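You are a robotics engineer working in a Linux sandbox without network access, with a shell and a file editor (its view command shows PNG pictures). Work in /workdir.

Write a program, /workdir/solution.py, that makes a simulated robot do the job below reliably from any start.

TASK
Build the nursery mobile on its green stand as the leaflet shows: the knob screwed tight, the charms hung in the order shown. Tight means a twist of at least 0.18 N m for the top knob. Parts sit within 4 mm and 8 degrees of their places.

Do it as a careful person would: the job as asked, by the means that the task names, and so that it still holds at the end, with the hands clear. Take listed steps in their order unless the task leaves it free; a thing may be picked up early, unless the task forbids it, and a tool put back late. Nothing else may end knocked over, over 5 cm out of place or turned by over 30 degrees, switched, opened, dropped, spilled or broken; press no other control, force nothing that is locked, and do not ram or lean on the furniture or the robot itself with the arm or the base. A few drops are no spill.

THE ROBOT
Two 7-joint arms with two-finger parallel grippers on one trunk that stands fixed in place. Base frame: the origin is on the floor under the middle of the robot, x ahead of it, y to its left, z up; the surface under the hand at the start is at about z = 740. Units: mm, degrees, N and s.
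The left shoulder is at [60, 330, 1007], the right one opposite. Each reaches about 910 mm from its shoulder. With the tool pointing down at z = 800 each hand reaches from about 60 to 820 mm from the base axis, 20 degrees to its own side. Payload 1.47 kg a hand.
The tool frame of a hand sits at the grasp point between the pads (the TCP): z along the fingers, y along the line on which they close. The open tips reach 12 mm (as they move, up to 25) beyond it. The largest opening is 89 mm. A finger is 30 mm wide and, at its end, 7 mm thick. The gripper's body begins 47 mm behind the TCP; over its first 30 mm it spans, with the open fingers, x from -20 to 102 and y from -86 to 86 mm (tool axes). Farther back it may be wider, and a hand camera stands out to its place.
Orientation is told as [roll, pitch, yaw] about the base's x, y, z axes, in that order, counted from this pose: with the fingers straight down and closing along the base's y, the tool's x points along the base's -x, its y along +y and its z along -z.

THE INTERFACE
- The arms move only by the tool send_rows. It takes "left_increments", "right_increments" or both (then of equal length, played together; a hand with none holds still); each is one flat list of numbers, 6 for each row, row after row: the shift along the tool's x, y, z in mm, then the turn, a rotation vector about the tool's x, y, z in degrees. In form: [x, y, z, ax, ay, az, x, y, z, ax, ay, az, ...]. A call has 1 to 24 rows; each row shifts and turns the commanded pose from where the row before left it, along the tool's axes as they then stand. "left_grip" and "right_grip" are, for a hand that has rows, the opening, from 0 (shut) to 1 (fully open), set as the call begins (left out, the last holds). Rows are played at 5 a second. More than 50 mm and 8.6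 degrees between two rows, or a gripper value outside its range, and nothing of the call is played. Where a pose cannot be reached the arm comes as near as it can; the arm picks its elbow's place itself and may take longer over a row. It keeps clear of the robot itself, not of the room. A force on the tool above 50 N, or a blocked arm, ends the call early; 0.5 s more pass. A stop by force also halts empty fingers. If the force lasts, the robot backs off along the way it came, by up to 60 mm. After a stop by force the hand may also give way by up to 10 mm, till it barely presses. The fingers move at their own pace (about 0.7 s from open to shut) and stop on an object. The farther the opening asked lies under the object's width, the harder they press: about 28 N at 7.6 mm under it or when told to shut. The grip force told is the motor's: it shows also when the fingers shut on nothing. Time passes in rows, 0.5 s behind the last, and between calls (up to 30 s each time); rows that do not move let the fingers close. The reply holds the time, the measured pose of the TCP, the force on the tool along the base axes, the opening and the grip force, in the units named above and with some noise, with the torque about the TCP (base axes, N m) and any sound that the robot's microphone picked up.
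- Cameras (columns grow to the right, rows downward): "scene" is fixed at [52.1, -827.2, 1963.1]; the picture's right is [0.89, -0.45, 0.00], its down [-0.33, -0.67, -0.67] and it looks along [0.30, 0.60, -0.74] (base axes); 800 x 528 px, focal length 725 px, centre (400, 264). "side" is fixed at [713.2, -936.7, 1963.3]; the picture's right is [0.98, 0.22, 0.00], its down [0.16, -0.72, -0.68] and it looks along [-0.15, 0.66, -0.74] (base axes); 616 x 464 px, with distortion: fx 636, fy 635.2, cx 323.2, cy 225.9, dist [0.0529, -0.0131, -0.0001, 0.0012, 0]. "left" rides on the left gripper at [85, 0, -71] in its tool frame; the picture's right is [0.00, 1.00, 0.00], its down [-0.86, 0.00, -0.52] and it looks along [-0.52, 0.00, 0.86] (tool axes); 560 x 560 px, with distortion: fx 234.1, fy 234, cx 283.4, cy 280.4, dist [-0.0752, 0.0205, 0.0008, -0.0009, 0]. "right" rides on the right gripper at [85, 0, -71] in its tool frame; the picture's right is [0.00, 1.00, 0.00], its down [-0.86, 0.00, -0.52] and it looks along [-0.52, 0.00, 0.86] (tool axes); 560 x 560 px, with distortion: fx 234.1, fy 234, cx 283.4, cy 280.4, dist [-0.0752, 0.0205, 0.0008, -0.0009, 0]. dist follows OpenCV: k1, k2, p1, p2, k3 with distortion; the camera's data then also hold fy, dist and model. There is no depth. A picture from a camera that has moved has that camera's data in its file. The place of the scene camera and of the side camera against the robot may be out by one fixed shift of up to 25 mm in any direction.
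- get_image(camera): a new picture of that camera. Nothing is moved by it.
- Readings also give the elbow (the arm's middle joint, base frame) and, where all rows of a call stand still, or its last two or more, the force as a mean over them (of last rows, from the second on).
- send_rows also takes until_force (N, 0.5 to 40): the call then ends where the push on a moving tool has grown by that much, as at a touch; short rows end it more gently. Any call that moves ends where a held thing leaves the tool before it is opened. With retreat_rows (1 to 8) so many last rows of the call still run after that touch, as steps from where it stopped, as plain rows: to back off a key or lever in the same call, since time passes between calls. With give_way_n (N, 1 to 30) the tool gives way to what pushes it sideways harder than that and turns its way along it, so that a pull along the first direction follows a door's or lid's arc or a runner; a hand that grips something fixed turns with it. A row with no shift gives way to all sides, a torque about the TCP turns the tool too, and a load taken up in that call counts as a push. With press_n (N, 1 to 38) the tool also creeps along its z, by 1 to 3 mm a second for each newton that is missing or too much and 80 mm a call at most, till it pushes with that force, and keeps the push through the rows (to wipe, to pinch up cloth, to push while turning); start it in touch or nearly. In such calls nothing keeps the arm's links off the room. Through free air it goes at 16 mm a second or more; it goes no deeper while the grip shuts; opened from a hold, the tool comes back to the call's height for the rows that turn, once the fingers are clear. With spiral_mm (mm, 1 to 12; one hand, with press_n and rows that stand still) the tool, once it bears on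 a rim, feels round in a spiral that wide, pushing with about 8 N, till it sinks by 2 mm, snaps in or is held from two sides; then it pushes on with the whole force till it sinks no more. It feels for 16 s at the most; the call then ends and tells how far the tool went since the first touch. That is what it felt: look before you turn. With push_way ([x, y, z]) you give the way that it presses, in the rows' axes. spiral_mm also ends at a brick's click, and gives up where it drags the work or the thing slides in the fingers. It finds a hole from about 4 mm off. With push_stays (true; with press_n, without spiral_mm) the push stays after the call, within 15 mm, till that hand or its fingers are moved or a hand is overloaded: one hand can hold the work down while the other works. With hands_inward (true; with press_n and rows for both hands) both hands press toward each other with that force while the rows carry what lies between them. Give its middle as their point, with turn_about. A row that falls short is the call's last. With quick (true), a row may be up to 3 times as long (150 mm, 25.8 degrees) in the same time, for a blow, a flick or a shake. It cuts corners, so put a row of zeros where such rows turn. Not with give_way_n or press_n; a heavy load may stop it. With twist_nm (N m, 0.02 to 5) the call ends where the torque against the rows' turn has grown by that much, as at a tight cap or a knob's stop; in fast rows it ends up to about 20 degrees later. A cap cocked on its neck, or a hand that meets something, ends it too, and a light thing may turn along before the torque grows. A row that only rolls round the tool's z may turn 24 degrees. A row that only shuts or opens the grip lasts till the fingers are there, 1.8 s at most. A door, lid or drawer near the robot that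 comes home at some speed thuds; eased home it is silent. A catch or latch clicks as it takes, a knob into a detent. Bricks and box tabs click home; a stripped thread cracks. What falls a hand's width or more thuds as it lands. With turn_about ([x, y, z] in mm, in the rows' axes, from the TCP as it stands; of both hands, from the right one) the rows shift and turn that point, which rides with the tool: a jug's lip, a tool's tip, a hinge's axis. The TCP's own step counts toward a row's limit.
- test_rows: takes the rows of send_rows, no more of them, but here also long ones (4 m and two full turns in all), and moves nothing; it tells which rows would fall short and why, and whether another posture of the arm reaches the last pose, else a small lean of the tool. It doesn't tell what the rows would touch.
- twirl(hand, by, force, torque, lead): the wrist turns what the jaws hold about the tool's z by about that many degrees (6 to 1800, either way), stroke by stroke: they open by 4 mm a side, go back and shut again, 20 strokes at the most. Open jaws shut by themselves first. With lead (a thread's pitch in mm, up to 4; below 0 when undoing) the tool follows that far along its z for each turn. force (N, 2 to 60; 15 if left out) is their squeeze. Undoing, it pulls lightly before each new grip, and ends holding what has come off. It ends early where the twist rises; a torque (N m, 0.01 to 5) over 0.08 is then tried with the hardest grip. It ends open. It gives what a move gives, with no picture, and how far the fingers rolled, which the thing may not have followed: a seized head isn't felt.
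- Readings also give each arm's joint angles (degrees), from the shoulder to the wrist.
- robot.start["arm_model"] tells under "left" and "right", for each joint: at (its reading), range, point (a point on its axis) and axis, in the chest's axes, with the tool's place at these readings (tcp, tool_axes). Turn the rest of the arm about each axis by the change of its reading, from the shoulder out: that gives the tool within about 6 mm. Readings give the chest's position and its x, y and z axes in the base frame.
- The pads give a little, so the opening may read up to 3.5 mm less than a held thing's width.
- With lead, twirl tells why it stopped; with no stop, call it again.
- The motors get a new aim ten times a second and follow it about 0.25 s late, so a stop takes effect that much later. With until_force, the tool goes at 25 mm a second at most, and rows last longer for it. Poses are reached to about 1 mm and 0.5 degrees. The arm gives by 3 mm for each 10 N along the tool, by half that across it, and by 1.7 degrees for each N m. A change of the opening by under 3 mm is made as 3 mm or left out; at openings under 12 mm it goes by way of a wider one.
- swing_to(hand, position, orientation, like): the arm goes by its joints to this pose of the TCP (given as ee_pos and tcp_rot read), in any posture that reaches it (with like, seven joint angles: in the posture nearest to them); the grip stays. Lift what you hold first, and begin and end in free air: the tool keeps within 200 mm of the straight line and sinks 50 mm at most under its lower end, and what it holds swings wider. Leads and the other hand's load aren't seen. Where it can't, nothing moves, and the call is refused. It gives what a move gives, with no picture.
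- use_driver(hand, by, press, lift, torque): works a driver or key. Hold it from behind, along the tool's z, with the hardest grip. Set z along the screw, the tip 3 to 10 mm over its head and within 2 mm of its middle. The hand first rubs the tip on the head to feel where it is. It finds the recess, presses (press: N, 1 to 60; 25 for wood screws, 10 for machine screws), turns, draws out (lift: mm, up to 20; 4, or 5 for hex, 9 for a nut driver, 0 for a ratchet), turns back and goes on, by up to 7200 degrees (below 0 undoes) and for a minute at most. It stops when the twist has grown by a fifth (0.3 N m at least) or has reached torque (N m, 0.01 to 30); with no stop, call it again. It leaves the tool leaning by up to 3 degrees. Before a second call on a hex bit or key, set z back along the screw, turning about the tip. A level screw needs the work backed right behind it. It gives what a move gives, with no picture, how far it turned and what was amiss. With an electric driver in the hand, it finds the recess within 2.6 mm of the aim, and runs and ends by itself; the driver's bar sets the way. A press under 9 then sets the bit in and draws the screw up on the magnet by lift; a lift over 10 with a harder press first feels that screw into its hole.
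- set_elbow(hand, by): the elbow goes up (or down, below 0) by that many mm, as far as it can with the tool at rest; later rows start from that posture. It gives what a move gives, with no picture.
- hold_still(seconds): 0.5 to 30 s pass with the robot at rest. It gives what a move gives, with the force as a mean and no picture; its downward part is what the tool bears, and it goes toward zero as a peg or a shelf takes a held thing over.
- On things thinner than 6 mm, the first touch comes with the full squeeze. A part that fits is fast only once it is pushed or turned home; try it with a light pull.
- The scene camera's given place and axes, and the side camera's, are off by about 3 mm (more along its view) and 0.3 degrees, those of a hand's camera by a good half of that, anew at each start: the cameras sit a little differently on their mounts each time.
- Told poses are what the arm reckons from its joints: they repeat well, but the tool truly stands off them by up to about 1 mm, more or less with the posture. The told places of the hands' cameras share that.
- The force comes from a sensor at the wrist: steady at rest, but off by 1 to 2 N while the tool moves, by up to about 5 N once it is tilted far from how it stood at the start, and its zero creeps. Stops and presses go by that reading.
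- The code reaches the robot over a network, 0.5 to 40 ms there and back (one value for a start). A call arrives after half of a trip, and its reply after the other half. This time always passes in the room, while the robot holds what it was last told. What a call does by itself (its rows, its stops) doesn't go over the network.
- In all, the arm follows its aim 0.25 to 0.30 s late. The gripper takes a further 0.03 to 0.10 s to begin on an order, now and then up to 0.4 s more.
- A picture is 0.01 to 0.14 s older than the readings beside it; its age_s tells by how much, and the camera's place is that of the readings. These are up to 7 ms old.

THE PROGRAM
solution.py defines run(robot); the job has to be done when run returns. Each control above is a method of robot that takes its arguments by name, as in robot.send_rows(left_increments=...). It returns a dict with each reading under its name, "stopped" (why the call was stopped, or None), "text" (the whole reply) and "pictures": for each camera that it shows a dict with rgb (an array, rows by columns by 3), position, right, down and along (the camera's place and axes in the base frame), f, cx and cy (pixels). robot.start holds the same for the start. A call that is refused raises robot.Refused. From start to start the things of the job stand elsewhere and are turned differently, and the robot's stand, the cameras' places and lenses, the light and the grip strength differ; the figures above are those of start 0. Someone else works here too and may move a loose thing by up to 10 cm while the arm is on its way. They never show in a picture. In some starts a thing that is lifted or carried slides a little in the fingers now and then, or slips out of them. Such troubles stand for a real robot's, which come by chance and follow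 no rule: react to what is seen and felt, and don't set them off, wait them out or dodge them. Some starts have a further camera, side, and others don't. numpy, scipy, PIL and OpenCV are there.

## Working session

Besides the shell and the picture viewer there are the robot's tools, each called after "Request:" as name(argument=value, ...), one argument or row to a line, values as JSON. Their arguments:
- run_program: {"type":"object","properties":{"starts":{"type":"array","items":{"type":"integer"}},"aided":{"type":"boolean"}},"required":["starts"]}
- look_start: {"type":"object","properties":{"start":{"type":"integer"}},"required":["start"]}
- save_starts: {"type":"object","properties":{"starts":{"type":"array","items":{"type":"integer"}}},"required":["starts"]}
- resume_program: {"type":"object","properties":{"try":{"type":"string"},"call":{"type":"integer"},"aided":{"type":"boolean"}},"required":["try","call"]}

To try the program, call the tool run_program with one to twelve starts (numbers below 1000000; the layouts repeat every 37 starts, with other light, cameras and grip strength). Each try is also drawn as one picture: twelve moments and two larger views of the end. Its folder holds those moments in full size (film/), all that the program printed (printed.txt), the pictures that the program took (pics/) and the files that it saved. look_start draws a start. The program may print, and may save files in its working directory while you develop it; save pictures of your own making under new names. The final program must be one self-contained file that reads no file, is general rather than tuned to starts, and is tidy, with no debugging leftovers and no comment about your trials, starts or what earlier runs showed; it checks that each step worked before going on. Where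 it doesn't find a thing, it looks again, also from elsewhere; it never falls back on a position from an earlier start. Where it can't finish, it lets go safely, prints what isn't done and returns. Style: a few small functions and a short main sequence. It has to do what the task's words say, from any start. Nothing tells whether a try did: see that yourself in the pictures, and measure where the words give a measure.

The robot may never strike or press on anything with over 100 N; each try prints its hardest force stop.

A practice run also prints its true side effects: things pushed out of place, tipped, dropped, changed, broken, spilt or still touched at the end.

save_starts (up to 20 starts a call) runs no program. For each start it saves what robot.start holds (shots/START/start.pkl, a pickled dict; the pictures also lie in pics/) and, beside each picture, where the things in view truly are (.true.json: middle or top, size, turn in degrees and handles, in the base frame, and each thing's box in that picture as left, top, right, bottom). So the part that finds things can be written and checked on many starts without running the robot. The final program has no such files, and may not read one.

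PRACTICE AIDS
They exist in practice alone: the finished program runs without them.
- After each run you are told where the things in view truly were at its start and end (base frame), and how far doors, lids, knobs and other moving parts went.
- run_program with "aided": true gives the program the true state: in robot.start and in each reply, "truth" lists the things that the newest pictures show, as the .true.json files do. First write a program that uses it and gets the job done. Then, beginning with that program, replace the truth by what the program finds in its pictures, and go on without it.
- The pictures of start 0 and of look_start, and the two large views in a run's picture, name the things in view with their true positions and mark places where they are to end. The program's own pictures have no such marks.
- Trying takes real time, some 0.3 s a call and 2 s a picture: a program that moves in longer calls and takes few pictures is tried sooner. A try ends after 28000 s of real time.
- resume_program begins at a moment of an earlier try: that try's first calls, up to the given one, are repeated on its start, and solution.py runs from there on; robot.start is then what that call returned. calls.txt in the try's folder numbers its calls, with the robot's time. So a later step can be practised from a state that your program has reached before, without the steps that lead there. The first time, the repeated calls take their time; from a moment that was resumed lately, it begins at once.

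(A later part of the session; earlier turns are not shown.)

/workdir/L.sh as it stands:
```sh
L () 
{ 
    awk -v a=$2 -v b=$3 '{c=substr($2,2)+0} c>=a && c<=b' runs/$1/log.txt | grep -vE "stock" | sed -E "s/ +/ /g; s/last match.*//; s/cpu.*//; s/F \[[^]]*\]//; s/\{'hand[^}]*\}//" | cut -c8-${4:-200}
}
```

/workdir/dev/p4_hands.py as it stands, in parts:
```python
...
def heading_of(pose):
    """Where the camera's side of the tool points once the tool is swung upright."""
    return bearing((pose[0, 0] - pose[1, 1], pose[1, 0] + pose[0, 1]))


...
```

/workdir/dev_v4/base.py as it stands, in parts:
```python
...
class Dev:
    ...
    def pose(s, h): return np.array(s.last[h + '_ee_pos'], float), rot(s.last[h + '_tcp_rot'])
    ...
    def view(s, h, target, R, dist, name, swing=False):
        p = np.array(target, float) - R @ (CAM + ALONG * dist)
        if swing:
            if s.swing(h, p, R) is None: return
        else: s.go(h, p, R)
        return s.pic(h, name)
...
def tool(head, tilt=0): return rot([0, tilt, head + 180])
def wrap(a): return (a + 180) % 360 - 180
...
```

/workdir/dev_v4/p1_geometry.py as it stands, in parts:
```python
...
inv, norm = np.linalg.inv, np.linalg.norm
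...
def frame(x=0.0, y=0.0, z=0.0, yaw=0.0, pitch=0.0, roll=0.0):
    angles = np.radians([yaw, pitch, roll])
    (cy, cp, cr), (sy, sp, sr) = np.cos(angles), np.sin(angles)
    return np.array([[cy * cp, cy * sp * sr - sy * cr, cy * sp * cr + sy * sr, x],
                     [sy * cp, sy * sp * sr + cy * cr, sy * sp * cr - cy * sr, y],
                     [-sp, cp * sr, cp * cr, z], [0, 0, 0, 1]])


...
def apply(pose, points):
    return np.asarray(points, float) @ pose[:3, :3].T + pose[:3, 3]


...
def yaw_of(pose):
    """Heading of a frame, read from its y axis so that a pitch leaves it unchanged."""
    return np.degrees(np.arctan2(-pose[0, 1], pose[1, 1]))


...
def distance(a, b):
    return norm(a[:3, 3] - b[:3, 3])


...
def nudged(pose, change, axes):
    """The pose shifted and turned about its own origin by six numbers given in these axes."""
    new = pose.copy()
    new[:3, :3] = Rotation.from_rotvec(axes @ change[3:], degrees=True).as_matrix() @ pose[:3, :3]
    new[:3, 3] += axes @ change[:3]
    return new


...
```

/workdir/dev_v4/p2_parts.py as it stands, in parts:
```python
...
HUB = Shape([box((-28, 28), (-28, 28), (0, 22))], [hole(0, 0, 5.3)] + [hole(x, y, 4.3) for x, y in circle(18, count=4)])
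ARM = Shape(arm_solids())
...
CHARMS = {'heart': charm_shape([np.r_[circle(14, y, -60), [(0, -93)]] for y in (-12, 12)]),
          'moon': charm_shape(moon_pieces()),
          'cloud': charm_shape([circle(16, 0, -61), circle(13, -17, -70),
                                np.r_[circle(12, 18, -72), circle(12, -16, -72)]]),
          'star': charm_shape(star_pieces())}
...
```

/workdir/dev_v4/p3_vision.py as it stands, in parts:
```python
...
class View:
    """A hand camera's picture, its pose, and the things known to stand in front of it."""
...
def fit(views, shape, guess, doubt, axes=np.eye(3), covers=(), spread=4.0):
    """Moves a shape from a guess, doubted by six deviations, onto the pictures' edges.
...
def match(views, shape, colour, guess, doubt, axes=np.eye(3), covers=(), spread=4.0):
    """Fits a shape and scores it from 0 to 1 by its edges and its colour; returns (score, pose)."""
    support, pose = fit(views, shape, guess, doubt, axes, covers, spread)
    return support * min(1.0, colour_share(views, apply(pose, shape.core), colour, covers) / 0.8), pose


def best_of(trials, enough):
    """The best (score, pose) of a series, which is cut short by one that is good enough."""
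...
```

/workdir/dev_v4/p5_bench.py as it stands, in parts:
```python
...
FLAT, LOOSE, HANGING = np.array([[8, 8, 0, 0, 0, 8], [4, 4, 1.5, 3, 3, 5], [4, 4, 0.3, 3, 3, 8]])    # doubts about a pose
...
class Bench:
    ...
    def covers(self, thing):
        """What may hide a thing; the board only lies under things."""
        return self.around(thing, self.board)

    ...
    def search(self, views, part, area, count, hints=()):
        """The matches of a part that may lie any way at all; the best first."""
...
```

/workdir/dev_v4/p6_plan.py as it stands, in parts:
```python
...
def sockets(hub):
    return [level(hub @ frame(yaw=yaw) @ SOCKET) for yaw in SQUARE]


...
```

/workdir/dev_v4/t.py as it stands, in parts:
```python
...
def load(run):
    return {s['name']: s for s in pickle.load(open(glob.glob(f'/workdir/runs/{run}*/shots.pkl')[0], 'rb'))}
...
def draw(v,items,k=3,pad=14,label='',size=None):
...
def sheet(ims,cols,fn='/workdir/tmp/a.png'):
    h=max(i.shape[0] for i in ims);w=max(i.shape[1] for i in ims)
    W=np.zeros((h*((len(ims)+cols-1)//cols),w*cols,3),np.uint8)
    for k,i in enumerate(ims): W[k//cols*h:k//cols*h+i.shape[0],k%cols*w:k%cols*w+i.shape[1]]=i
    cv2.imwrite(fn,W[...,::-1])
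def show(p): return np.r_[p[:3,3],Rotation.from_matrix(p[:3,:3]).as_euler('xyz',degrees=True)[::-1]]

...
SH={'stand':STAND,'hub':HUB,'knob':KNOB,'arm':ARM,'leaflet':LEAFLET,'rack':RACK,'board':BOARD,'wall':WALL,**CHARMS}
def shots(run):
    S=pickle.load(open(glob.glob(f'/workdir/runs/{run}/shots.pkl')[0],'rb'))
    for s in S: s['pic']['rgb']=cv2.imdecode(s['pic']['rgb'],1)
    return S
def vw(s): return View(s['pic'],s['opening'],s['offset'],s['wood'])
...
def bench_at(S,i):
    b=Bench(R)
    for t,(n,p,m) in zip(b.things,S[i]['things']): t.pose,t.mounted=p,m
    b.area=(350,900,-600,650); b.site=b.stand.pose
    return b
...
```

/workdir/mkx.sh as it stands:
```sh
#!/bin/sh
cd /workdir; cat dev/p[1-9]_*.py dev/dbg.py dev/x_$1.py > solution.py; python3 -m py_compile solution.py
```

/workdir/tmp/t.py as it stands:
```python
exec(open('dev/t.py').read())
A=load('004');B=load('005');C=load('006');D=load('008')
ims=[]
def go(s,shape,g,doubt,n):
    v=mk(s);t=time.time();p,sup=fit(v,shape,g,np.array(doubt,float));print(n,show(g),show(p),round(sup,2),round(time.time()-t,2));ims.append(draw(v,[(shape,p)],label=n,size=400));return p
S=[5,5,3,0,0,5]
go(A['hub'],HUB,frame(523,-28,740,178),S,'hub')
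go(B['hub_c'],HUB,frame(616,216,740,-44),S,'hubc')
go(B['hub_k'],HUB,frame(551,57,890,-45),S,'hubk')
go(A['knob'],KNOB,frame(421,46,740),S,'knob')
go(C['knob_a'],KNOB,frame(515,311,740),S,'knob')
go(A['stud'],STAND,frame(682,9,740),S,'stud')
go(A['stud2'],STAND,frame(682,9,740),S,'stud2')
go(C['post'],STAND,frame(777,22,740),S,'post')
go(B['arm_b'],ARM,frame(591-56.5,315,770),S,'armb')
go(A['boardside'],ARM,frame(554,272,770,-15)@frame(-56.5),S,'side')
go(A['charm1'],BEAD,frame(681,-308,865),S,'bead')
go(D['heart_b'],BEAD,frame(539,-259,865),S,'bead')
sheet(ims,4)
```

```bash
cd /workdir && cat > tmp/low.py <<'E'
import glob,re,sys
import numpy as np
res={}
for f in sorted(glob.glob('/workdir/runs/0[2-9]*/log.txt')):
    name=None; seq=[]; load=None
    for l in open(f):
        m=re.search(r'load #\d+ (\w+).* sup (\S+) d (.*)',l)
        if m: name=m[1]; load=m[2]
        m=re.search(r'c(\d+) +lower (\S+)',l)
        if m and name: seq.append(float(m[2])); c=m[1]
        if 'press_n' in l: seq.append('P')
        m=re.search(r'refit #\d+ (\w+) score (\S+)',l)
        if (m or 'TROUBLE' in l or 'LAYDOWN' in l):
            if seq and m: res.setdefault(name,[]).append((f.split('/')[-2],c,seq,m[2]))
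            seq=[]; name=None
for k in ('arm','hub','knob'):
    v=res[k]; one=[s[0] for _,_,s,_ in v if len(s)==1]
    print(k,len(v),'single',len(one),np.percentile(one,[0,5,50,95,100]))
    for x in v:
        if len(x[2])>1 or float(x[3])<0.5: print('   ',*x)
E
python3 tmp/low.py; . ./L.sh; L 036_start91 195 226 170
```

```text
arm 217 single 187 [-2.3  -1.47 -0.3   1.    3.8 ]
    021_start51 197 [19.7, 1.2] 0.03
    021_start53 206 [16.4, 0.0] 0.94
    021_start55 148 [18.4, -0.4] 0.94
    021_start56 125 [14.6, -0.9] 0.97
    021_start56 212 [19.7, 1.8] 0.03
    022_start58 301 [15.6, -0.7] 0.94
    022_start58 330 [14.4, -0.8] 0.96
    022_start59 144 [4.4, -0.5] 0.91
    022_start59 174 [6.7, 6.2, 'P'] 0.86
    022_start60 202 [5.3, 0.8] 0.96
    022_start62 176 [15.4, -1.7] 0.95
    022_start64 79 [15.1, 14.3, 'P'] 0.94
    022_start64 148 [14.7, -0.8] 0.94
    022_start65 209 [16.4, 0.9] 0.95
    023_start67 172 [16.4, 3.3] 0.04
    023_start67 293 [8.3, 0.4] 0.95
    023_start70 197 [12.5, 6.6, 'P'] 0.96
    025_start78 188 [14.6, -0.5] 0.93
    029_start76 275 [15.5, 0.5] 0.91
    029_start77 261 [14.0, -0.6] 0.93
    032_start85 201 [14.7, -0.8] 0.94
    032_start86 260 [7.9, -0.6] 0.82
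    032_start86 302 [16.0, -0.3] 0.96
    036_start88 210 [17.1, 12.8, 5.0, 'P'] 0.91
    036_start91 240 [16.8, 1.1] 0.10
    036_start92 224 [15.5, -0.5] 0.96
    036_start92 262 [8.0, 0.2] 0.95
    036_start93 141 [5.8, 0.1] 0.97
    036_start97 180 [15.6, 0.2] 0.97
    036_start97 256 [15.3, -0.0] 0.94
hub 54 single 36 [-0.3 -0.2  0.3  1.1  1.3]
    021_start51 69 [20.5, 0.5] 0.95
    021_start55 116 [21.5, 21.5, 'P'] 0.96
    021_start56 55 [20.3, 0.5] 0.93
    022_start58 194 [20.5, 0.3] 0.94
    023_start66 103 [19.4, -0.3] 0.95
    023_start70 66 [19.6, 19.3, 'P'] 0.94
    023_start73 115 [19.2, -0.4] 0.96
    025_start75 73 [20.1, 0.6] 0.93
    025_start76 76 [20.5, 0.8] 0.95
    029_start76 109 [20.9, 20.9, 'P'] 0.97
    029_start77 98 [21.3, 1.3] 0.95
    029_start78 176 [21.0, 21.0, 'P'] 0.92
    032_start81 128 [18.1, 18.1, 'P'] 0.95
    032_start82 87 [38.2, 38.1, 20.9, 20.7, 'P'] 0.96
    032_start84 131 [21.3, 1.0] 0.90
    032_start85 89 [19.8, -0.1] 0.90
    036_start96 64 [20.3, 19.9, 'P'] 0.97
    036_start97 110 [20.4, 0.4] 0.94
knob 49 single 49 [-1.3  -0.94  0.1   1.    1.4 ]
c199 send_rows left {'until_force': 3.5} [570.9 96.8 931. ]  w 12.0 J [ 12 20 14 98 -4 63 -34] stopped in row 12 (left hand): the force on the tool changed by as m
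c199 lower -0.3
c204 refit #39 arm score 0.92 [551.5 132.5 912.2 -60.5 5.1 3.8] d [0.7 0.3 0.4 0.8 5.2 3.7]
c204 plan arm [637.6 460.4 770. -0.3 -0. 0. ] left proper lean 0 twist -12 
c208 refit #40 arm score 0.69 [636.8 459.6 770. -0.5 -0. 0. ] d [-0.7 -0.8 -0. -0.3 0. 0. ]
c211 refit #41 arm score 0.90 [636. 458.8 770. -0.5 -0. 0. ] d [-0.8 -0.8 -0. 0.1 0. 0. ]
c219 grip left w 12.0 of 12 at [677.7 458.5 789.1 -0.7 0.3 179.8] exact
c226 refit #42 hub score 0.89 [542.2 149.1 890. 29.5 -2.2 2.3] d [-0.4 0.1 -0. 0.8 0.6 2.5]
```

```bash
cd /workdir && cat > tmp/low2.py <<'E'
exec(open('/workdir/dev/t.py').read())
import re
out=[];ims=[]
for f in sorted(glob.glob('/workdir/runs/03[26]*/log.txt')):
    run=f.split('/')[-2]; S=None; name=None
    for l in open(f):
        m=re.search(r'load #(\d+) (\w+)',l)
        if m: i,name=int(m[1]),m[2]
        m=re.search(r'c(\d+) +lower (\S+)',l)
        if m and name=='arm':
            name=None; S=S or shots(run); s=S[i]; b=bench_at(S,i); v=vw(s)
            held=S[i+1]['held']; arm=v.tool@held
            v.near.append((ARM,arm))
            old=b.hub.pose.copy(); k=min(range(4),key=lambda k:abs(wrap(yaw_of(sockets(old)[k])-yaw_of(arm))))
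            sc,new=match([v],HUB,'white',old,LOOSE,covers=b.covers(b.hub),spread=5)
            d=show(inv(sockets(old)[k])@sockets(new)[k])[:4]
            out.append((float(m[2]),sc,*d))
            if float(m[2])>4:
                print(run,i,m[2],'%.2f'%sc,d); ims.append(draw(v,[(HUB,new)],size=230,pad=30,label=m[2]))
out=np.array(out); ok=out[out[:,0]<4]
print(len(ok),ok.mean(0),ok.std(0),np.percentile(ok[:,1],[0,10,50]))
sheet(ims[:8],4)
E
python3 tmp/low2.py
```

```text
032_start85 34 14.7 0.00 [ 0.  0.  0. -0.]
032_start86 47 7.9 0.00 [ 0.  0.  0. -0.]
032_start86 53 16.0 0.00 [-0. -0.  0. -0.]
036_start88 34 17.1 0.00 [ 0. -0.  0.  0.]
036_start88 35 12.8 0.00 [ 0. -0.  0.  0.]
036_start91 44 16.8 0.00 [-0.  0.  0. -0.]
036_start92 42 15.5 0.00 [0. 0. 0. 0.]
036_start92 48 8.0 0.00 [0. 0. 0. 0.]
036_start93 24 5.8 0.00 [0. 0. 0. 0.]
036_start97 30 15.6 0.83 [-0.75 -0.37 -0.04  1.27]
036_start97 42 15.3 0.00 [0. 0. 0. 0.]
63 [-0.33  0.19  0.13  0.04  0.17  0.09] [0.69 0.35 0.39 0.24 0.39 0.37] [0. 0. 0.]
```

View /workdir/tmp/a.png

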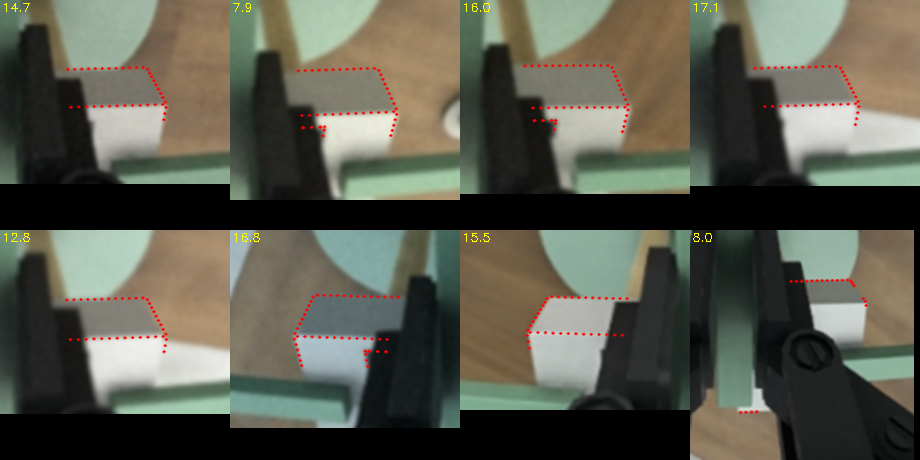

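```bash
cd /workdir && cat > dev/x_pic.py <<'E'

def run(robot):
    _pk.dump(dict(pic=robot.get_image(camera='left')['pictures']['left'],w=robot.start['left_gripper_width']),open('one.pkl','wb'))
E
./mkx.sh pic
```

```text
(no output)
```

Request:
resume_program(
  try="036_start91",
  call=240,
  aided=true,
)

```text
start 91: the program ran to its end; ended at 339 s after 1 calls; force stops 0; side effects: mobile arm1 is still touched; picture: runs/037_start91/film.png
truly, at the start (base frame, mm): mobile stand middle [615.0, 27.0, 835.0], turned -107.0 degrees; mobile hub middle [540.0, 385.0, 751.0], turned -147.0 degrees; mobile arm middle [693.0, 508.0, 766.0], turned -1.0 degrees; mobile arm middle [692.0, 458.0, 766.0], turned -1.0 degrees; mobile arm middle [692.0, 408.0, 766.0], turned -1.0 degrees; mobile arm middle [691.0, 358.0, 766.0], turned -1.0 degrees; star charm middle [587.0, -269.0, 828.0], turned -107.0 degrees; cloud charm middle [626.0, -143.0, 832.0], turned -107.0 degrees; moon charm middle [567.0, -332.0, 827.0], turned -107.0 degrees; heart charm middle [606.0, -206.0, 827.0], turned -107.0 degrees; top knob middle [795.0, 144.0, 756.0], turned 89.0 degrees; charm stand middle [587.0, -235.0, 804.0], turned 163.0 degrees
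truly, at the end (base frame, mm): mobile stand middle [541.0, 149.0, 835.0], turned -109.0 degrees; mobile hub middle [542.0, 149.0, 901.0], turned 118.0 degrees; mobile arm middle [693.0, 508.0, 766.0], turned -1.0 degrees; mobile arm middle [506.0, 212.0, 910.0], turned 120.0 degrees; mobile arm middle [577.0, 83.0, 906.0], turned -62.0 degrees; mobile arm middle [476.0, 114.0, 906.0], turned -152.0 degrees; star charm middle [587.0, -269.0, 828.0], turned -107.0 degrees; cloud charm middle [626.0, -143.0, 832.0], turned -107.0 degrees; moon charm middle [567.0, -332.0, 827.0], turned -107.0 degrees; heart charm middle [606.0, -206.0, 827.0], turned -107.0 degrees; top knob middle [795.0, 144.0, 756.0], turned 89.0 degrees; parts board middle [694.0, 433.0, 755.0], turned -91.0 degrees
```

```bash
cd /workdir && cat > tmp/low3.py <<'E'
exec(open('/workdir/dev/t.py').read())
S=shots('036_start91'); s=S[44]; o=pickle.load(open('runs/037_start91/one.pkl','rb'))
v=View(o['pic'],o['w'],s['offset'],s['wood']); held=S[45]['held']
def chk(view,shape,held,charm=False):
    guess=view.tool@held; pivot=view.tool@frame(z=20)
    axes = frame(yaw=heading_of(view.tool))[:3, :3]
    doubt = [3, 0.4, 1 if charm else 3, 1, 4, 1]
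    r=[(fit([view], shape, nudged(pivot, np.array([0, 0, -slide, 0, pitch, 0]), axes)@inv(pivot)@guess, doubt, axes, spread=6),pitch,slide) for pitch in (0,7,-7,14,-14,21,-21) for slide in (0,4)]
    for (s,p),a,b in r: print(a,b,'%.2f'%s,show(inv(guess)@p).round(1))
    return guess,max(r,key=lambda x:x[0][0])[0][1]
g,p=chk(v,ARM,held)
sheet([draw(v,[(ARM,g)],size=420,pad=70),draw(v,[(ARM,p)],size=420,pad=70)],2)
E
python3 tmp/low3.py
```

```text
0 0 0.77 [ 0.4 -0.1  3.4  0.2  8.7  0.5]
0 4 0.83 [ 0.1 -0.1 -0.1  0.1  6.7  0.6]
7 0 0.81 [ 0.9 -0.2  8.9  0.2 11.9  0.8]
7 4 0.78 [ 0.6 -0.2  6.4  0.2 10.4  0.6]
-7 0 0.53 [-2.   0.1 -5.6  0.1  3.1  0.4]
-7 4 0.79 [-0.  -0.  -8.8  0.1  1.5  0.4]
14 0 0.91 [ 2.  -0.3 14.9  0.3 15.4  0.8]
14 4 0.80 [ 1.  -0.2  9.1  0.2 12.   0.8]
-14 0 0.29 [ -3.2  -0.3 -11.8   0.2  -7.4   0.3]
-14 4 0.39 [ -3.6  -0.1 -20.    0.2  -7.8   0.3]
21 0 0.89 [ 2.  -0.3 15.   0.3 15.5  0.8]
21 4 0.89 [ 2.  -0.3 14.9  0.3 15.5  0.8]
-21 0 0.25 [  3.6   0.1 -16.7   0.3 -21.1  -0.2]
-21 4 0.12 [  2.    0.2 -22.3  -0.1 -20.2  -0.4]
```

View /workdir/tmp/a.png

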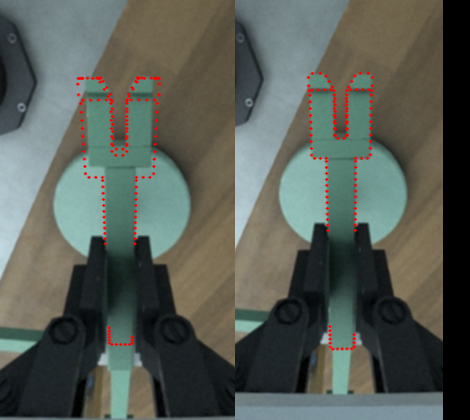

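```bash
cd /workdir && cat > tmp/low4.py <<'E'
import glob,re,sys
import numpy as np
np.set_printoptions(suppress=True,precision=1,linewidth=200)
rows=[]
for f in sorted(glob.glob('/workdir/runs/0[2-9]*/log.txt')):
    d=np.zeros(6); name=None; hub=None
    for l in open(f):
        if ' grip ' in l: d=np.zeros(6); lean=float(re.search(r'at \[(.*)\]',l)[1].split()[4]); side=l.split()[3]
        m=re.search(r'refit #\d+ hub score \S+ \[(.*?)\]',l)
        if m: hub=np.array(m[1].split(),float)
        m=re.search(r'load #(\d+) (\w+).* sup (\S+) d \[(.*)\]',l)
        if m: name=m[2]; sup=float(m[3]); d+=np.array(m[4].split(),float); i=m[1]
        m=re.search(r'c(\d+) +lower (\S+)',l)
        if m and name=='arm':
            rows.append((f.split('/')[-2],i,side,float(m[2]),sup,lean,np.hypot(*hub[4:]),*d)); name=None
A=np.array([r[3:] for r in rows]); ok=A[:,0]<4
print('ok',A[ok].mean(0),A[ok].std(0)); print('bad',A[~ok].mean(0),A[~ok].std(0))
for r in rows:
    if r[3]>12: print(*r[:3],np.array(r[3:]))
print('ok with big pitch'); print(A[ok&(abs(A[:,8])>2.5)])
E
python3 tmp/low4.py
```

```text
ok [-0.2  0.9 -6.2  1.4  0.2  0.1  0.1 -0.1  0.4 -0. ] [ 0.9  0.1 13.1  1.2  0.4  0.2  0.7  0.2  1.2  0.4]
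bad [13.7  0.9 -4.5  1.8  0.3  0.1  0.8  0.   0.8  0. ] [4.1 0.1 6.1 1.2 0.4 0.2 1.9 0.2 1.4 0.4]
021_start51 41 left [ 19.7   0.9 -10.2   3.5   0.    0.3  -0.5   0.    2.3   0.1]
021_start53 35 left [16.4  0.8 -0.1  0.1  0.1  0.  -0.4  0.1 -0.1 -0.1]
021_start55 32 left [18.4  1.  -9.7  0.1  0.8 -0.1  0.6  0.  -0.3  0.2]
021_start56 21 left [14.6  0.9 -0.2  1.   0.2 -0.2  0.1 -0.2 -0.3 -0.3]
021_start56 43 left [ 19.7   0.9 -11.    3.8   0.1   0.3   2.4   0.1   0.4  -0.2]
022_start58 76 left [15.6  0.9 -0.4  2.3  0.3 -0.1  0.5  0.5  0.  -0.1]
022_start58 81 left [14.4  0.9  0.   2.8  0.3  0.1  0.3  0.4 -0.2  0. ]
022_start62 30 left [ 15.4   0.9 -10.    2.9   0.3   0.2   0.1  -0.1  -0.1   0.1]
022_start64 16 left [15.1  0.8  0.   0.2  0.3 -0.2  0.2  0.5  0.  -0.2]
022_start64 26 left [14.7  0.8  0.2  2.2  0.4 -0.2  0.3  0.3  0.1 -0.3]
022_start65 35 left [16.4  0.8  0.   0.2  0.4  0.   0.5  0.   0.2  0. ]
023_start67 34 left [16.4  0.8  0.3  2.5  1.1  0.2  6.   0.1  3.   0.3]
023_start70 40 left [12.5  0.8  0.1  0.1  0.   0.1  7.4 -0.1  4.5 -0.2]
025_start78 34 left [ 14.6   0.9 -10.1   2.7   0.    0.1  -0.1  -0.2  -0.2   0.5]
029_start76 44 left [15.5  0.8  0.   0.4 -0.3  0.  -0.7  0.   0.  -0.1]
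029_start77 40 left [14.   0.9  0.1  0.6  0.7  0.2  0.1 -0.2  2.1  0.4]
032_start85 34 left [14.7  0.9 -9.8  2.6  0.8  0.2  0.   0.   0.   0.6]
032_start86 53 left [16.   0.9 -0.2  0.4  1.1 -0.1  0.1  0.1  2.8  0. ]
036_start88 34 left [17.1  0.9 -9.4  2.2 -0.1  0.3  0.1 -0.4  0.   0.7]
036_start88 35 left [12.8  0.9 -9.4  2.2 -0.1  0.3  0.2 -0.4  0.1  0.9]
036_start91 44 left [16.8  0.9  0.3  3.2 -0.1  0.   0.1 -0.2  3.7 -0.5]
036_start92 42 left [ 15.5   0.9 -10.1   2.4   0.   -0.1   0.    0.4  -0.1   0.4]
036_start97 30 left [15.6  0.9  0.1  2.1  0.4  0.   1.1  0.2  2.9 -0.7]
036_start97 42 left [15.3  0.8 -0.1  0.3  0.1  0.1  0.7  0.4  0.1 -0.1]
ok with big pitch
[[ -0.2   0.9   0.2   2.4   0.3   0.1   0.3  -0.2   2.8  -0.4]
 [ -0.    0.9   0.    0.4   0.4   0.    0.4  -0.1   3.7  -0.2]
 [ -0.4   0.9  -0.4   0.2  -0.1   0.2   0.8   0.    4.    0.3]
 [  0.4   0.9  -0.2   0.3  -0.3  -0.1   1.4   0.1   3.7  -0.3]
 [  0.1   1.  -20.2   0.2   0.7   0.    0.5   0.4   3.9   0.3]
 [ -1.3   0.9  -9.8   3.3   0.2   0.    0.5  -0.5   3.7   0.5]
 [  0.9   1.  -20.    1.3  -0.1   0.    0.5  -0.1   3.2   0. ]
 [ -0.2   0.9   0.    2.    0.1  -0.1   1.8  -0.1   2.8  -0.3]
 [  0.6   0.9 -20.1   0.5   1.5   0.1   0.8  -0.2   5.4  -0.5]
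 [  0.2   0.9   0.1   2.8   0.1   0.3   0.6  -0.4   4.    0.1]
 [  0.6   1.    0.    2.5   0.3   0.1   0.3  -0.2   4.3  -0.4]
 [ -0.2   0.8  -0.2   0.7   0.1   0.    1.5  -0.1   4.7   0. ]
 [  0.4   0.9   0.1   0.5   0.    0.3   0.9   0.    3.3   0. ]
 [  0.4   1.  -19.9   0.5   0.7   0.1   0.   -0.3   3.9   0. ]
 [ -1.5   0.9  -0.1   2.    0.    0.1   0.2  -0.2   2.9  -0.5]
 [  0.4   0.8   0.1   0.4   0.    0.1  -0.1  -0.4   4.2   0.3]
 [ -0.4   1.  -19.7   1.7   0.    0.4  -0.5  -0.5   3.    0.7]
 [ -0.2   0.9  -0.1   0.1   0.1   0.1   0.2  -0.3   3.4   0.7]
 [  0.2   1.  -10.1   0.4   0.1   0.2   0.   -0.4   3.5   0. ]]
```

```bash
cd /workdir && cat > tmp/low5.py <<'E'
exec(open('/workdir/dev/t.py').read())
import re
def chk(view,shape,held,charm,new):
    guess=view.tool@held; pads=view.tool@frame(z=15) if new else guess
    axes = frame(yaw=heading_of(view.tool))[:3, :3]
    doubt = [3, 0.4, 1 if charm else 3, 1, 4, 1]
    starts=(nudged(pads, np.array([0, 0, -slide, 0, pitch, 0]), axes)@inv(pads)@guess for pitch in (0,7,-7,15)[:3+new] for slide in (0,4,8,12,16))
    s,p=best_of((fit([view], shape, st, doubt, axes, spread=6) for st in starts), 0.85)
    return s,p,guess
n=0
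for f in sorted(glob.glob('/workdir/runs/03[26]*/log.txt')+glob.glob('/workdir/runs/023*/log.txt')):
    run=f.split('/')[-2]; S=shots(run)
    for l in open(f):
        m=re.search(r'load #(\d+) (\w+)',l)
        if m:
            i,name=int(m[1]),m[2]; s=S[i]; v=vw(s); n+=1
            a=chk(v,SH[name],s['held'],name in CHARMS,0)
            if a[0]>0.85 and distance(a[1],a[2])<1.5: continue
            b=chk(v,SH[name],s['held'],name in CHARMS,1)
            if norm(apply(a[1],SH[name].skin)-apply(b[1],SH[name].skin),axis=1).max()>1.5 or distance(b[1],b[2])>4: print(run,i,name,'%.2f %.2f'%(a[0],b[0]),show(inv(a[2])@a[1])[[0,2,4]].round(1),show(inv(a[2])@b[1])[[0,2,4]].round(1))
print(n)
E
time python3 tmp/low5.py
```

```text
023_start66 80 moon 0.84 1.00 [ 0.4 -0.  -0.5] [-5.2 -4.2 14.1]
023_start67 33 arm 0.84 0.90 [1.1 5.8 3. ] [1.1 8.9 4.9]
023_start67 34 arm 0.82 0.84 [-0.2 -4.2 -2.3] [-0.1  3.7  2.2]
023_start67 60 arm 0.79 0.80 [ 0.7 -2.5 -1.5] [0.9 6.8 3.7]
023_start67 61 arm 0.76 0.80 [-0.2  0.2  0.1] [0.3 7.4 4. ]
023_start68 74 cloud 0.82 0.94 [-1.2 -7.1 -1.1] [-3.4 -0.5 12.8]
023_start68 83 star 0.83 1.00 [ 0.7  0.1 -0.3] [-4.9 -3.5 15.1]
023_start69 45 arm 0.81 0.86 [0.6 3.7 1.5] [0.4 6.4 3.1]
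023_start69 46 arm 0.78 0.78 [ 0.3 -6.2 -3.6] [ 0.3 -6.1 -3.6]
023_start69 50 knob 0.85 0.85 [ 0.8 -6.4 -0.1] [ 0.8 -6.4 -0.1]
023_start70 10 stand 0.88 0.88 [-4.  -4.6  0.5] [-4.  -4.6  0.5]
023_start70 21 arm 0.76 0.79 [ 0.5 -0.3  0.3] [ 1.  11.   6.5]
023_start70 33 arm 0.83 0.86 [0.2 4.5 2.6] [0.2 7.4 4.4]
023_start70 34 arm 0.83 0.83 [ 0.  -4.8 -2.6] [ 0.  -4.8 -2.6]
023_start70 39 arm 0.86 0.86 [0.1 5.9 3.7] [0.1 5.9 3.7]
023_start70 63 cloud 0.83 0.94 [ 0.8 -0.3 -0.4] [-3.9 -1.6 14.7]
023_start71 36 arm 0.88 0.88 [0.6 6.6 3.7] [0.6 6.6 3.7]
023_start71 37 arm 0.84 0.84 [ 0.2 -6.5 -3.6] [ 0.2 -6.4 -3.6]
023_start71 42 arm 0.83 0.87 [ 0.4 -3.4 -1.7] [0.6 9.1 5.2]
023_start71 61 moon 0.90 1.00 [-0.4 -2.4  5. ] [-0.9 -1.7  8. ]
023_start72 45 arm 0.82 0.89 [0.3 1.7 0.9] [0.5 9.2 5.3]
023_start72 73 star 0.62 0.97 [ 1.  -0.  -0.1] [-4.2 -1.7 15.1]
023_start73 39 arm 0.86 0.86 [0.2 4.2 1.9] [0.2 4.2 1.9]
023_start73 40 arm 0.88 0.88 [ 0.1 -4.1 -2.3] [ 0.1 -4.1 -2.3]
023_start73 63 moon 0.81 0.97 [-0.1 -0.  -0.9] [-5.  -1.2 15.4]
032_start80 70 moon 0.82 0.97 [ 0.4 -0.1 -0.4] [-6.2 -5.3 15.5]
032_start80 75 cloud 0.84 0.94 [  0.1 -10.6  -0.2] [-2.1 -4.4 13.2]
032_start81 46 arm 0.77 0.84 [ 0.1 -1.1  0.1] [ 0.5 11.   7.1]
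032_start81 47 arm 0.81 0.85 [-0. -0.  0.] [0.4 9.6 5.3]
032_start81 65 moon 0.85 0.85 [ -1.3 -10.9  -1.4] [ -1.3 -10.9  -1.4]
032_start81 70 cloud 0.82 0.94 [ -1.7 -15.1  -4.6] [-3.3 -1.7 12.1]
032_start82 86 cloud 0.85 1.00 [-1.5 -7.5 -1.2] [-3.5  0.1 12.6]
032_start83 70 moon 0.83 1.00 [ 0.7 -0.  -0.7] [-4.6 -2.3 14.5]
032_start84 40 arm 0.80 0.84 [ 0.9 -0.4  0.4] [1.3 8.  4.9]
032_start86 47 arm 0.74 0.78 [0.4 0.7 0.2] [0.4 9.7 5.5]
032_start86 52 arm 0.78 0.81 [ 1.3 -0.2  0. ] [1.3 7.6 4.6]
032_start86 70 moon 0.84 0.91 [ 1.3 -0.6 -0.1] [-2.9 -0.7 15.7]
032_start86 75 cloud 0.91 0.91 [ 3.6 -2.6  1.2] [ 3.6 -2.6  1.2]
032_start86 99 star 0.74 0.69 [-1.6 -6.4 -3.4] [ 1.4 -0.6 -1.9]
036_start88 59 moon 0.79 0.83 [-0.1 -0.2 -0.7] [-4.9 -2.9 14.8]
036_start89 63 cloud 0.79 0.88 [-0.4 -1.8 -1. ] [-3.8 -1.2 12.9]
036_start89 68 star 0.70 0.94 [-1.6 -7.8 -1.3] [-3.4  0.2 12.2]
036_start90 63 cloud 0.81 0.97 [-1.1 -7.6 -1.4] [-3.3 -0.9 12.6]
036_start93 35 arm 0.78 0.82 [ 0.4  0.  -0. ] [0.6 9.  5.2]
036_start95 38 arm 0.72 0.81 [0.1 0.1 0.1] [0.5 9.2 5.2]
036_start95 63 arm 0.77 0.80 [ 0.1 -0.7  0.2] [0.3 9.9 6.5]
036_start95 82 moon 0.79 0.97 [ 0.1  0.2 -0.6] [-4.6 -0.8 15.3]
036_start95 87 cloud 0.79 0.89 [ -0.9 -10.4  -1.2] [-3.  -3.5 13.1]
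036_start96 41 arm 0.90 0.89 [2.9 4.  4.9] [2.9 4.2 5. ]
036_start96 72 moon 0.77 0.90 [-0.2 -3.6  0. ] [-3.1 -0.5 15.4]
036_start97 17 hub 0.99 0.99 [  0.1 -13.3  -0.3] [  0.1 -13.3  -0.3]
436
real	1m20.330s
user	1m20.445s
sys	0m0.486s
```

```bash
cd /workdir && cat > tmp/low6.py <<'E'
exec(open('/workdir/tmp/low5.py').read().split('n=0')[0])
ims=[]
for run,i,name in (('023_start66',80,'moon'),('023_start72',73,'star'),('036_start89',68,'star'),('032_start82',86,'cloud'),('032_start81',46,'arm'),('036_start95',38,'arm')):
    s=shots(run)[i]; v=vw(s)
    for new in (0,1):
        a=chk(v,SH[name],s['held'],name in CHARMS,new)
        ims.append(draw(v,[(SH[name],a[1])],size=300,pad=30 if name!='arm' else 20,label='%s %.2f'%(name,a[0])))
sheet(ims,4)
E
python3 tmp/low6.py
```

```text
(no output)
```

View /workdir/tmp/a.png

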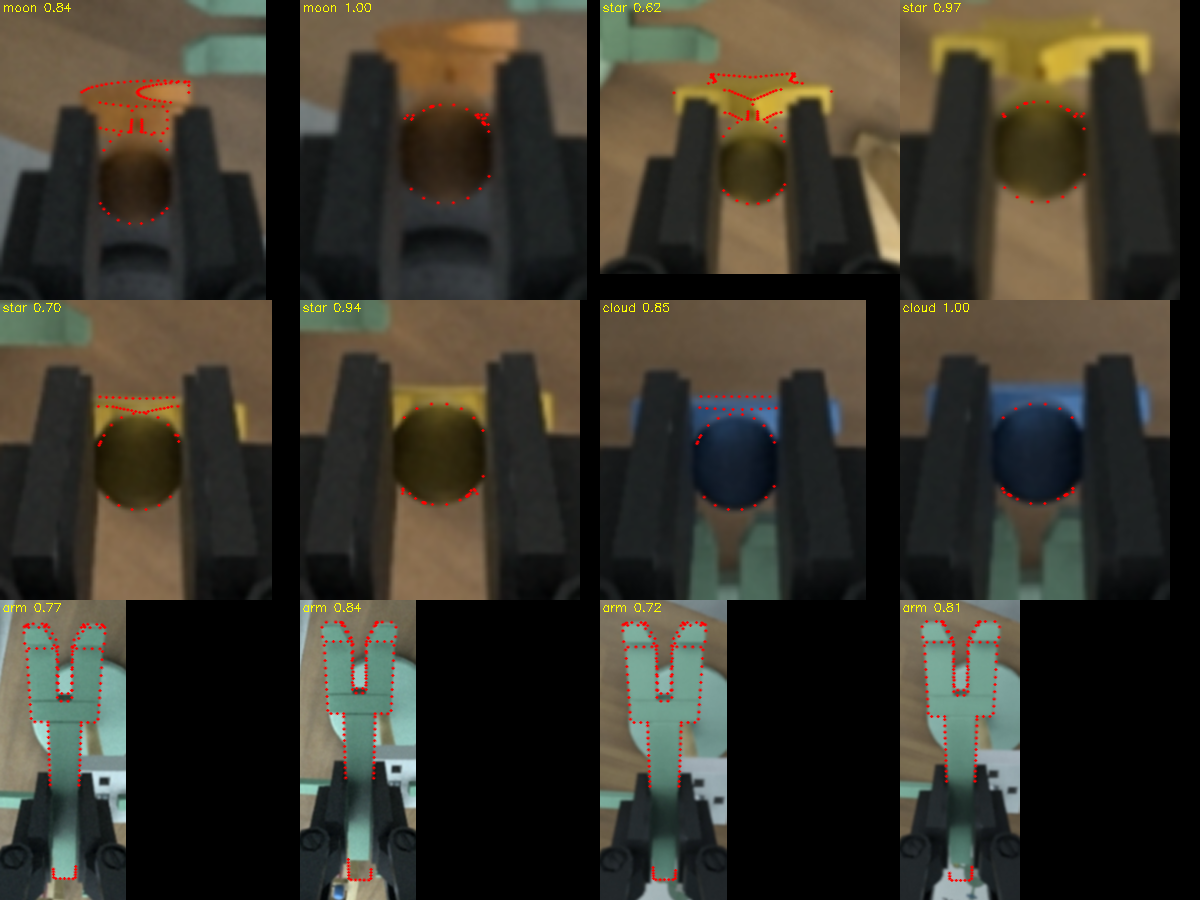

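```bash
cd /workdir && cat > tmp/low7.py <<'E'
exec(open('/workdir/dev/t.py').read())
import re
n=0
for f in sorted(glob.glob('/workdir/runs/03[26]*/log.txt')+glob.glob('/workdir/runs/02[2359]*/log.txt')):
    run=f.split('/')[-2]; S=shots(run); lines=open(f).readlines()
    for k,l in enumerate(lines):
        m=re.search(r'load #(\d+) (\w+)',l)
        if m:
            i,name=int(m[1]),m[2]; s=S[i]; view=vw(s); n+=1
            guess=view.tool@s['held']; axes = frame(yaw=heading_of(view.tool))[:3, :3]
            doubt = [3, 0.4, 1 if name in CHARMS else 3, 1, 4, 1]
            T=[]
            for st in (nudged(guess, np.array([0, 0, -slide, 0, pitch, 0]), axes) for pitch in (0,7,-7) for slide in (0,4,8,12,16)):
                T.append(fit([view], SH[name], st, doubt, axes, spread=6))
                if T[-1][0]-distance(T[-1][1],guess)/60>0.85: break
            r=[best_of(((a-distance(p,guess)/w,p) for a,p in T),0.85) for w in (1e9,60)]
            low=next((re.search(r'lower (\S+)',x)[1] for x in lines[k:k+8] if ' lower ' in x),'-')
            if max(distance(p,guess) for _,p in r)>3: print(run,i,name,'s0 %.2f'%T[0][0],*['%.2f %s'%(a,show(inv(guess)@p)[[0,2,4]].round(1)) for a,p in r],'lower',low)
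print(n)
E
time python3 tmp/low7.py
```

```text
022_start58 55 hub s0 0.28 0.95 [ -1.7 -12.9   6.3] 0.74 [ -1.7 -12.9   6.3] lower 20.5
022_start59 31 arm s0 0.68 0.75 [0.6 5.7 3.4] 0.67 [0.6 5.2 3.1] lower 6.7
022_start61 69 cloud s0 0.72 0.83 [ -1.6 -10.7  -1.7] 0.69 [ 0.1 -1.9 -0.9] lower -3.3
022_start62 57 cloud s0 0.74 0.80 [-0.6 -7.5 -1.6] 0.71 [ 0.4 -1.7 -1. ] lower -3.0
022_start64 64 cloud s0 0.80 0.83 [ -1.4 -10.2  -1.5] 0.77 [-0.1 -2.  -0.9] lower -3.2
023_start67 33 arm s0 0.84 0.84 [1.1 5.8 3. ] 0.83 [0.9 0.7 0.2] lower 16.4
023_start67 34 arm s0 0.78 0.82 [-0.2 -4.2 -2.3] 0.75 [-0.2 -4.2 -2.3] lower 16.4
023_start68 74 cloud s0 0.76 0.82 [-1.2 -7.1 -1.1] 0.73 [-0.3 -1.7 -0.7] lower -4.3
023_start69 45 arm s0 0.72 0.81 [0.6 3.7 1.5] 0.74 [0.6 3.7 1.5] lower -0.2
023_start69 46 arm s0 0.74 0.78 [ 0.3 -6.2 -3.6] 0.73 [0.1 0.7 0.2] lower -0.2
023_start69 50 knob s0 0.36 0.85 [ 0.8 -6.4 -0.1] 0.75 [ 0.8 -6.4 -0.1] lower 0.3
023_start70 10 stand s0 0.88 0.88 [-4.  -4.6  0.5] 0.85 [-4.1 -5.3  1.6] lower -
023_start70 33 arm s0 0.83 0.83 [0.2 4.5 2.6] 0.83 [-0.1 -0.4  0.1] lower -1.1
023_start70 34 arm s0 0.83 0.83 [ 0.  -4.8 -2.6] 0.75 [ 0.  -4.8 -2.6] lower -1.1
023_start70 39 arm s0 0.86 0.86 [0.1 5.9 3.7] 0.76 [0.1 5.9 3.7] lower 12.5
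023_start71 18 hub s0 0.96 0.96 [-0.1 -3.8  0. ] 0.90 [-0.1 -3.8  0. ] lower 0.2
023_start71 36 arm s0 0.88 0.88 [0.6 6.6 3.7] 0.82 [ 0.4 -0.7 -0.3] lower -0.6
023_start71 37 arm s0 0.81 0.84 [ 0.2 -6.5 -3.6] 0.80 [0.1 0.2 0. ] lower -0.6
023_start71 42 arm s0 0.79 0.83 [ 0.4 -3.4 -1.7] 0.75 [0.3 2.3 1.2] lower 0.7
023_start72 16 stand s0 0.96 0.96 [-2.8  0.7  1.1] 0.91 [-2.8  0.7  1.1] lower -
023_start73 39 arm s0 0.86 0.86 [0.2 4.2 1.9] 0.79 [0.2 4.2 1.9] lower -1.7
023_start73 40 arm s0 0.80 0.88 [ 0.1 -4.1 -2.3] 0.79 [0.  0.5 0.2] lower -1.7
025_start69 38 arm s0 0.94 0.94 [0.5 3.  2. ] 0.89 [0.5 3.  2. ] lower -0.0
025_start69 50 arm s0 0.88 0.88 [0.1 3.  1. ] 0.87 [0.1 3.  1. ] lower -1.1
025_start74 18 arm s0 0.81 0.81 [ 0.1 -3.2 -1.9] 0.75 [ 0.1 -3.2 -1.9] lower -0.9
025_start75 56 knob s0 0.47 0.86 [-0.3 -6.6  0.6] 0.75 [-0.3 -6.6  0.6] lower -0.0
025_start75 126 cloud s0 0.00 0.94 [ 3.2 -2.6  3.2] 0.87 [ 3.2 -2.6  3.2] lower -2.7
025_start76 21 arm s0 0.71 0.77 [0.5 4.3 2.7] 0.74 [-0.2 -1.3 -0.5] lower 3.3
025_start76 73 heart s0 0.00 0.97 [ 2.1 -2.6 -6. ] 0.91 [ 2.1 -2.6 -6. ] lower -3.5
029_start75 100 moon s0 0.68 0.71 [ 0.1 -3.9 -1.1] 0.65 [ 1.6 -0.  -0.4] lower -3.0
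029_start76 25 arm s0 0.77 0.77 [0.5 5.1 2.8] 0.76 [ 0.1 -1.2 -0.5] lower 1.3
029_start76 26 arm s0 0.74 0.77 [-0.3 -4.1 -2.1] 0.73 [ 0.  -0.7 -0.5] lower 1.3
029_start79 30 arm s0 0.89 0.89 [-0.1  3.4  1.9] 0.83 [-0.1  3.4  1.9] lower -1.2
032_start80 75 cloud s0 0.79 0.84 [  0.1 -10.6  -0.2] 0.74 [ 1.3 -2.5  0.4] lower -3.5
032_start81 65 moon s0 0.82 0.85 [ -1.3 -10.9  -1.4] 0.98 [-1.   0.1  6.1] lower 0.5
032_start81 70 cloud s0 0.63 0.82 [ -1.7 -15.1  -4.6] 0.65 [-0.  -1.8 -0.6] lower -4.4
032_start82 86 cloud s0 0.77 0.85 [-1.5 -7.5 -1.2] 0.75 [-0.4 -1.4 -0.7] lower -2.9
032_start86 75 cloud s0 0.91 0.91 [ 3.6 -2.6  1.2] 0.84 [ 3.6 -2.6  1.2] lower -1.6
032_start86 99 star s0 0.69 0.74 [-1.6 -6.4 -3.4] 0.66 [ 1.4 -0.6 -1.9] lower -3.8
032_start87 10 stand s0 0.97 0.97 [-3.2  0.5  1. ] 0.90 [-3.2  0.5  1. ] lower -
036_start89 68 star s0 0.58 0.70 [-1.6 -7.8 -1.3] 0.55 [-0.5 -1.4 -0.8] lower -5.0
036_start90 63 cloud s0 0.69 0.81 [-1.1 -7.6 -1.4] 0.65 [-0.1 -1.9 -0.8] lower -3.5
036_start91 10 stand s0 0.98 0.98 [-2.9 -0.5  0.8] 0.91 [-2.9 -0.5  0.8] lower -
036_start95 10 stand s0 0.94 0.94 [-3.4 -0.5  1.3] 0.88 [-3.4 -0.5  1.3] lower -
036_start95 87 cloud s0 0.72 0.79 [ -0.9 -10.4  -1.2] 0.68 [ 0.4 -2.5 -0.7] lower -2.3
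036_start96 11 hub s0 0.99 0.99 [ 0.  -3.5 -0.1] 0.93 [ 0.  -3.5 -0.1] lower 20.3
036_start96 41 arm s0 0.65 0.90 [2.9 4.  4.9] 0.85 [ 3.1 -2.2  1.4] lower -0.9
036_start96 42 arm s0 0.89 0.89 [-0.2  3.6  1.9] 0.83 [-0.2  3.6  1.9] lower -0.9
036_start96 72 moon s0 0.73 0.77 [-0.2 -3.6  0. ] 0.71 [ 1.1 -0.1  0.6] lower -3.7
036_start97 17 hub s0 0.22 0.99 [  0.1 -13.3  -0.3] 0.77 [  0.1 -13.3  -0.3] lower 20.4
701
real	1m26.348s
user	1m26.115s
sys	0m0.977s
```

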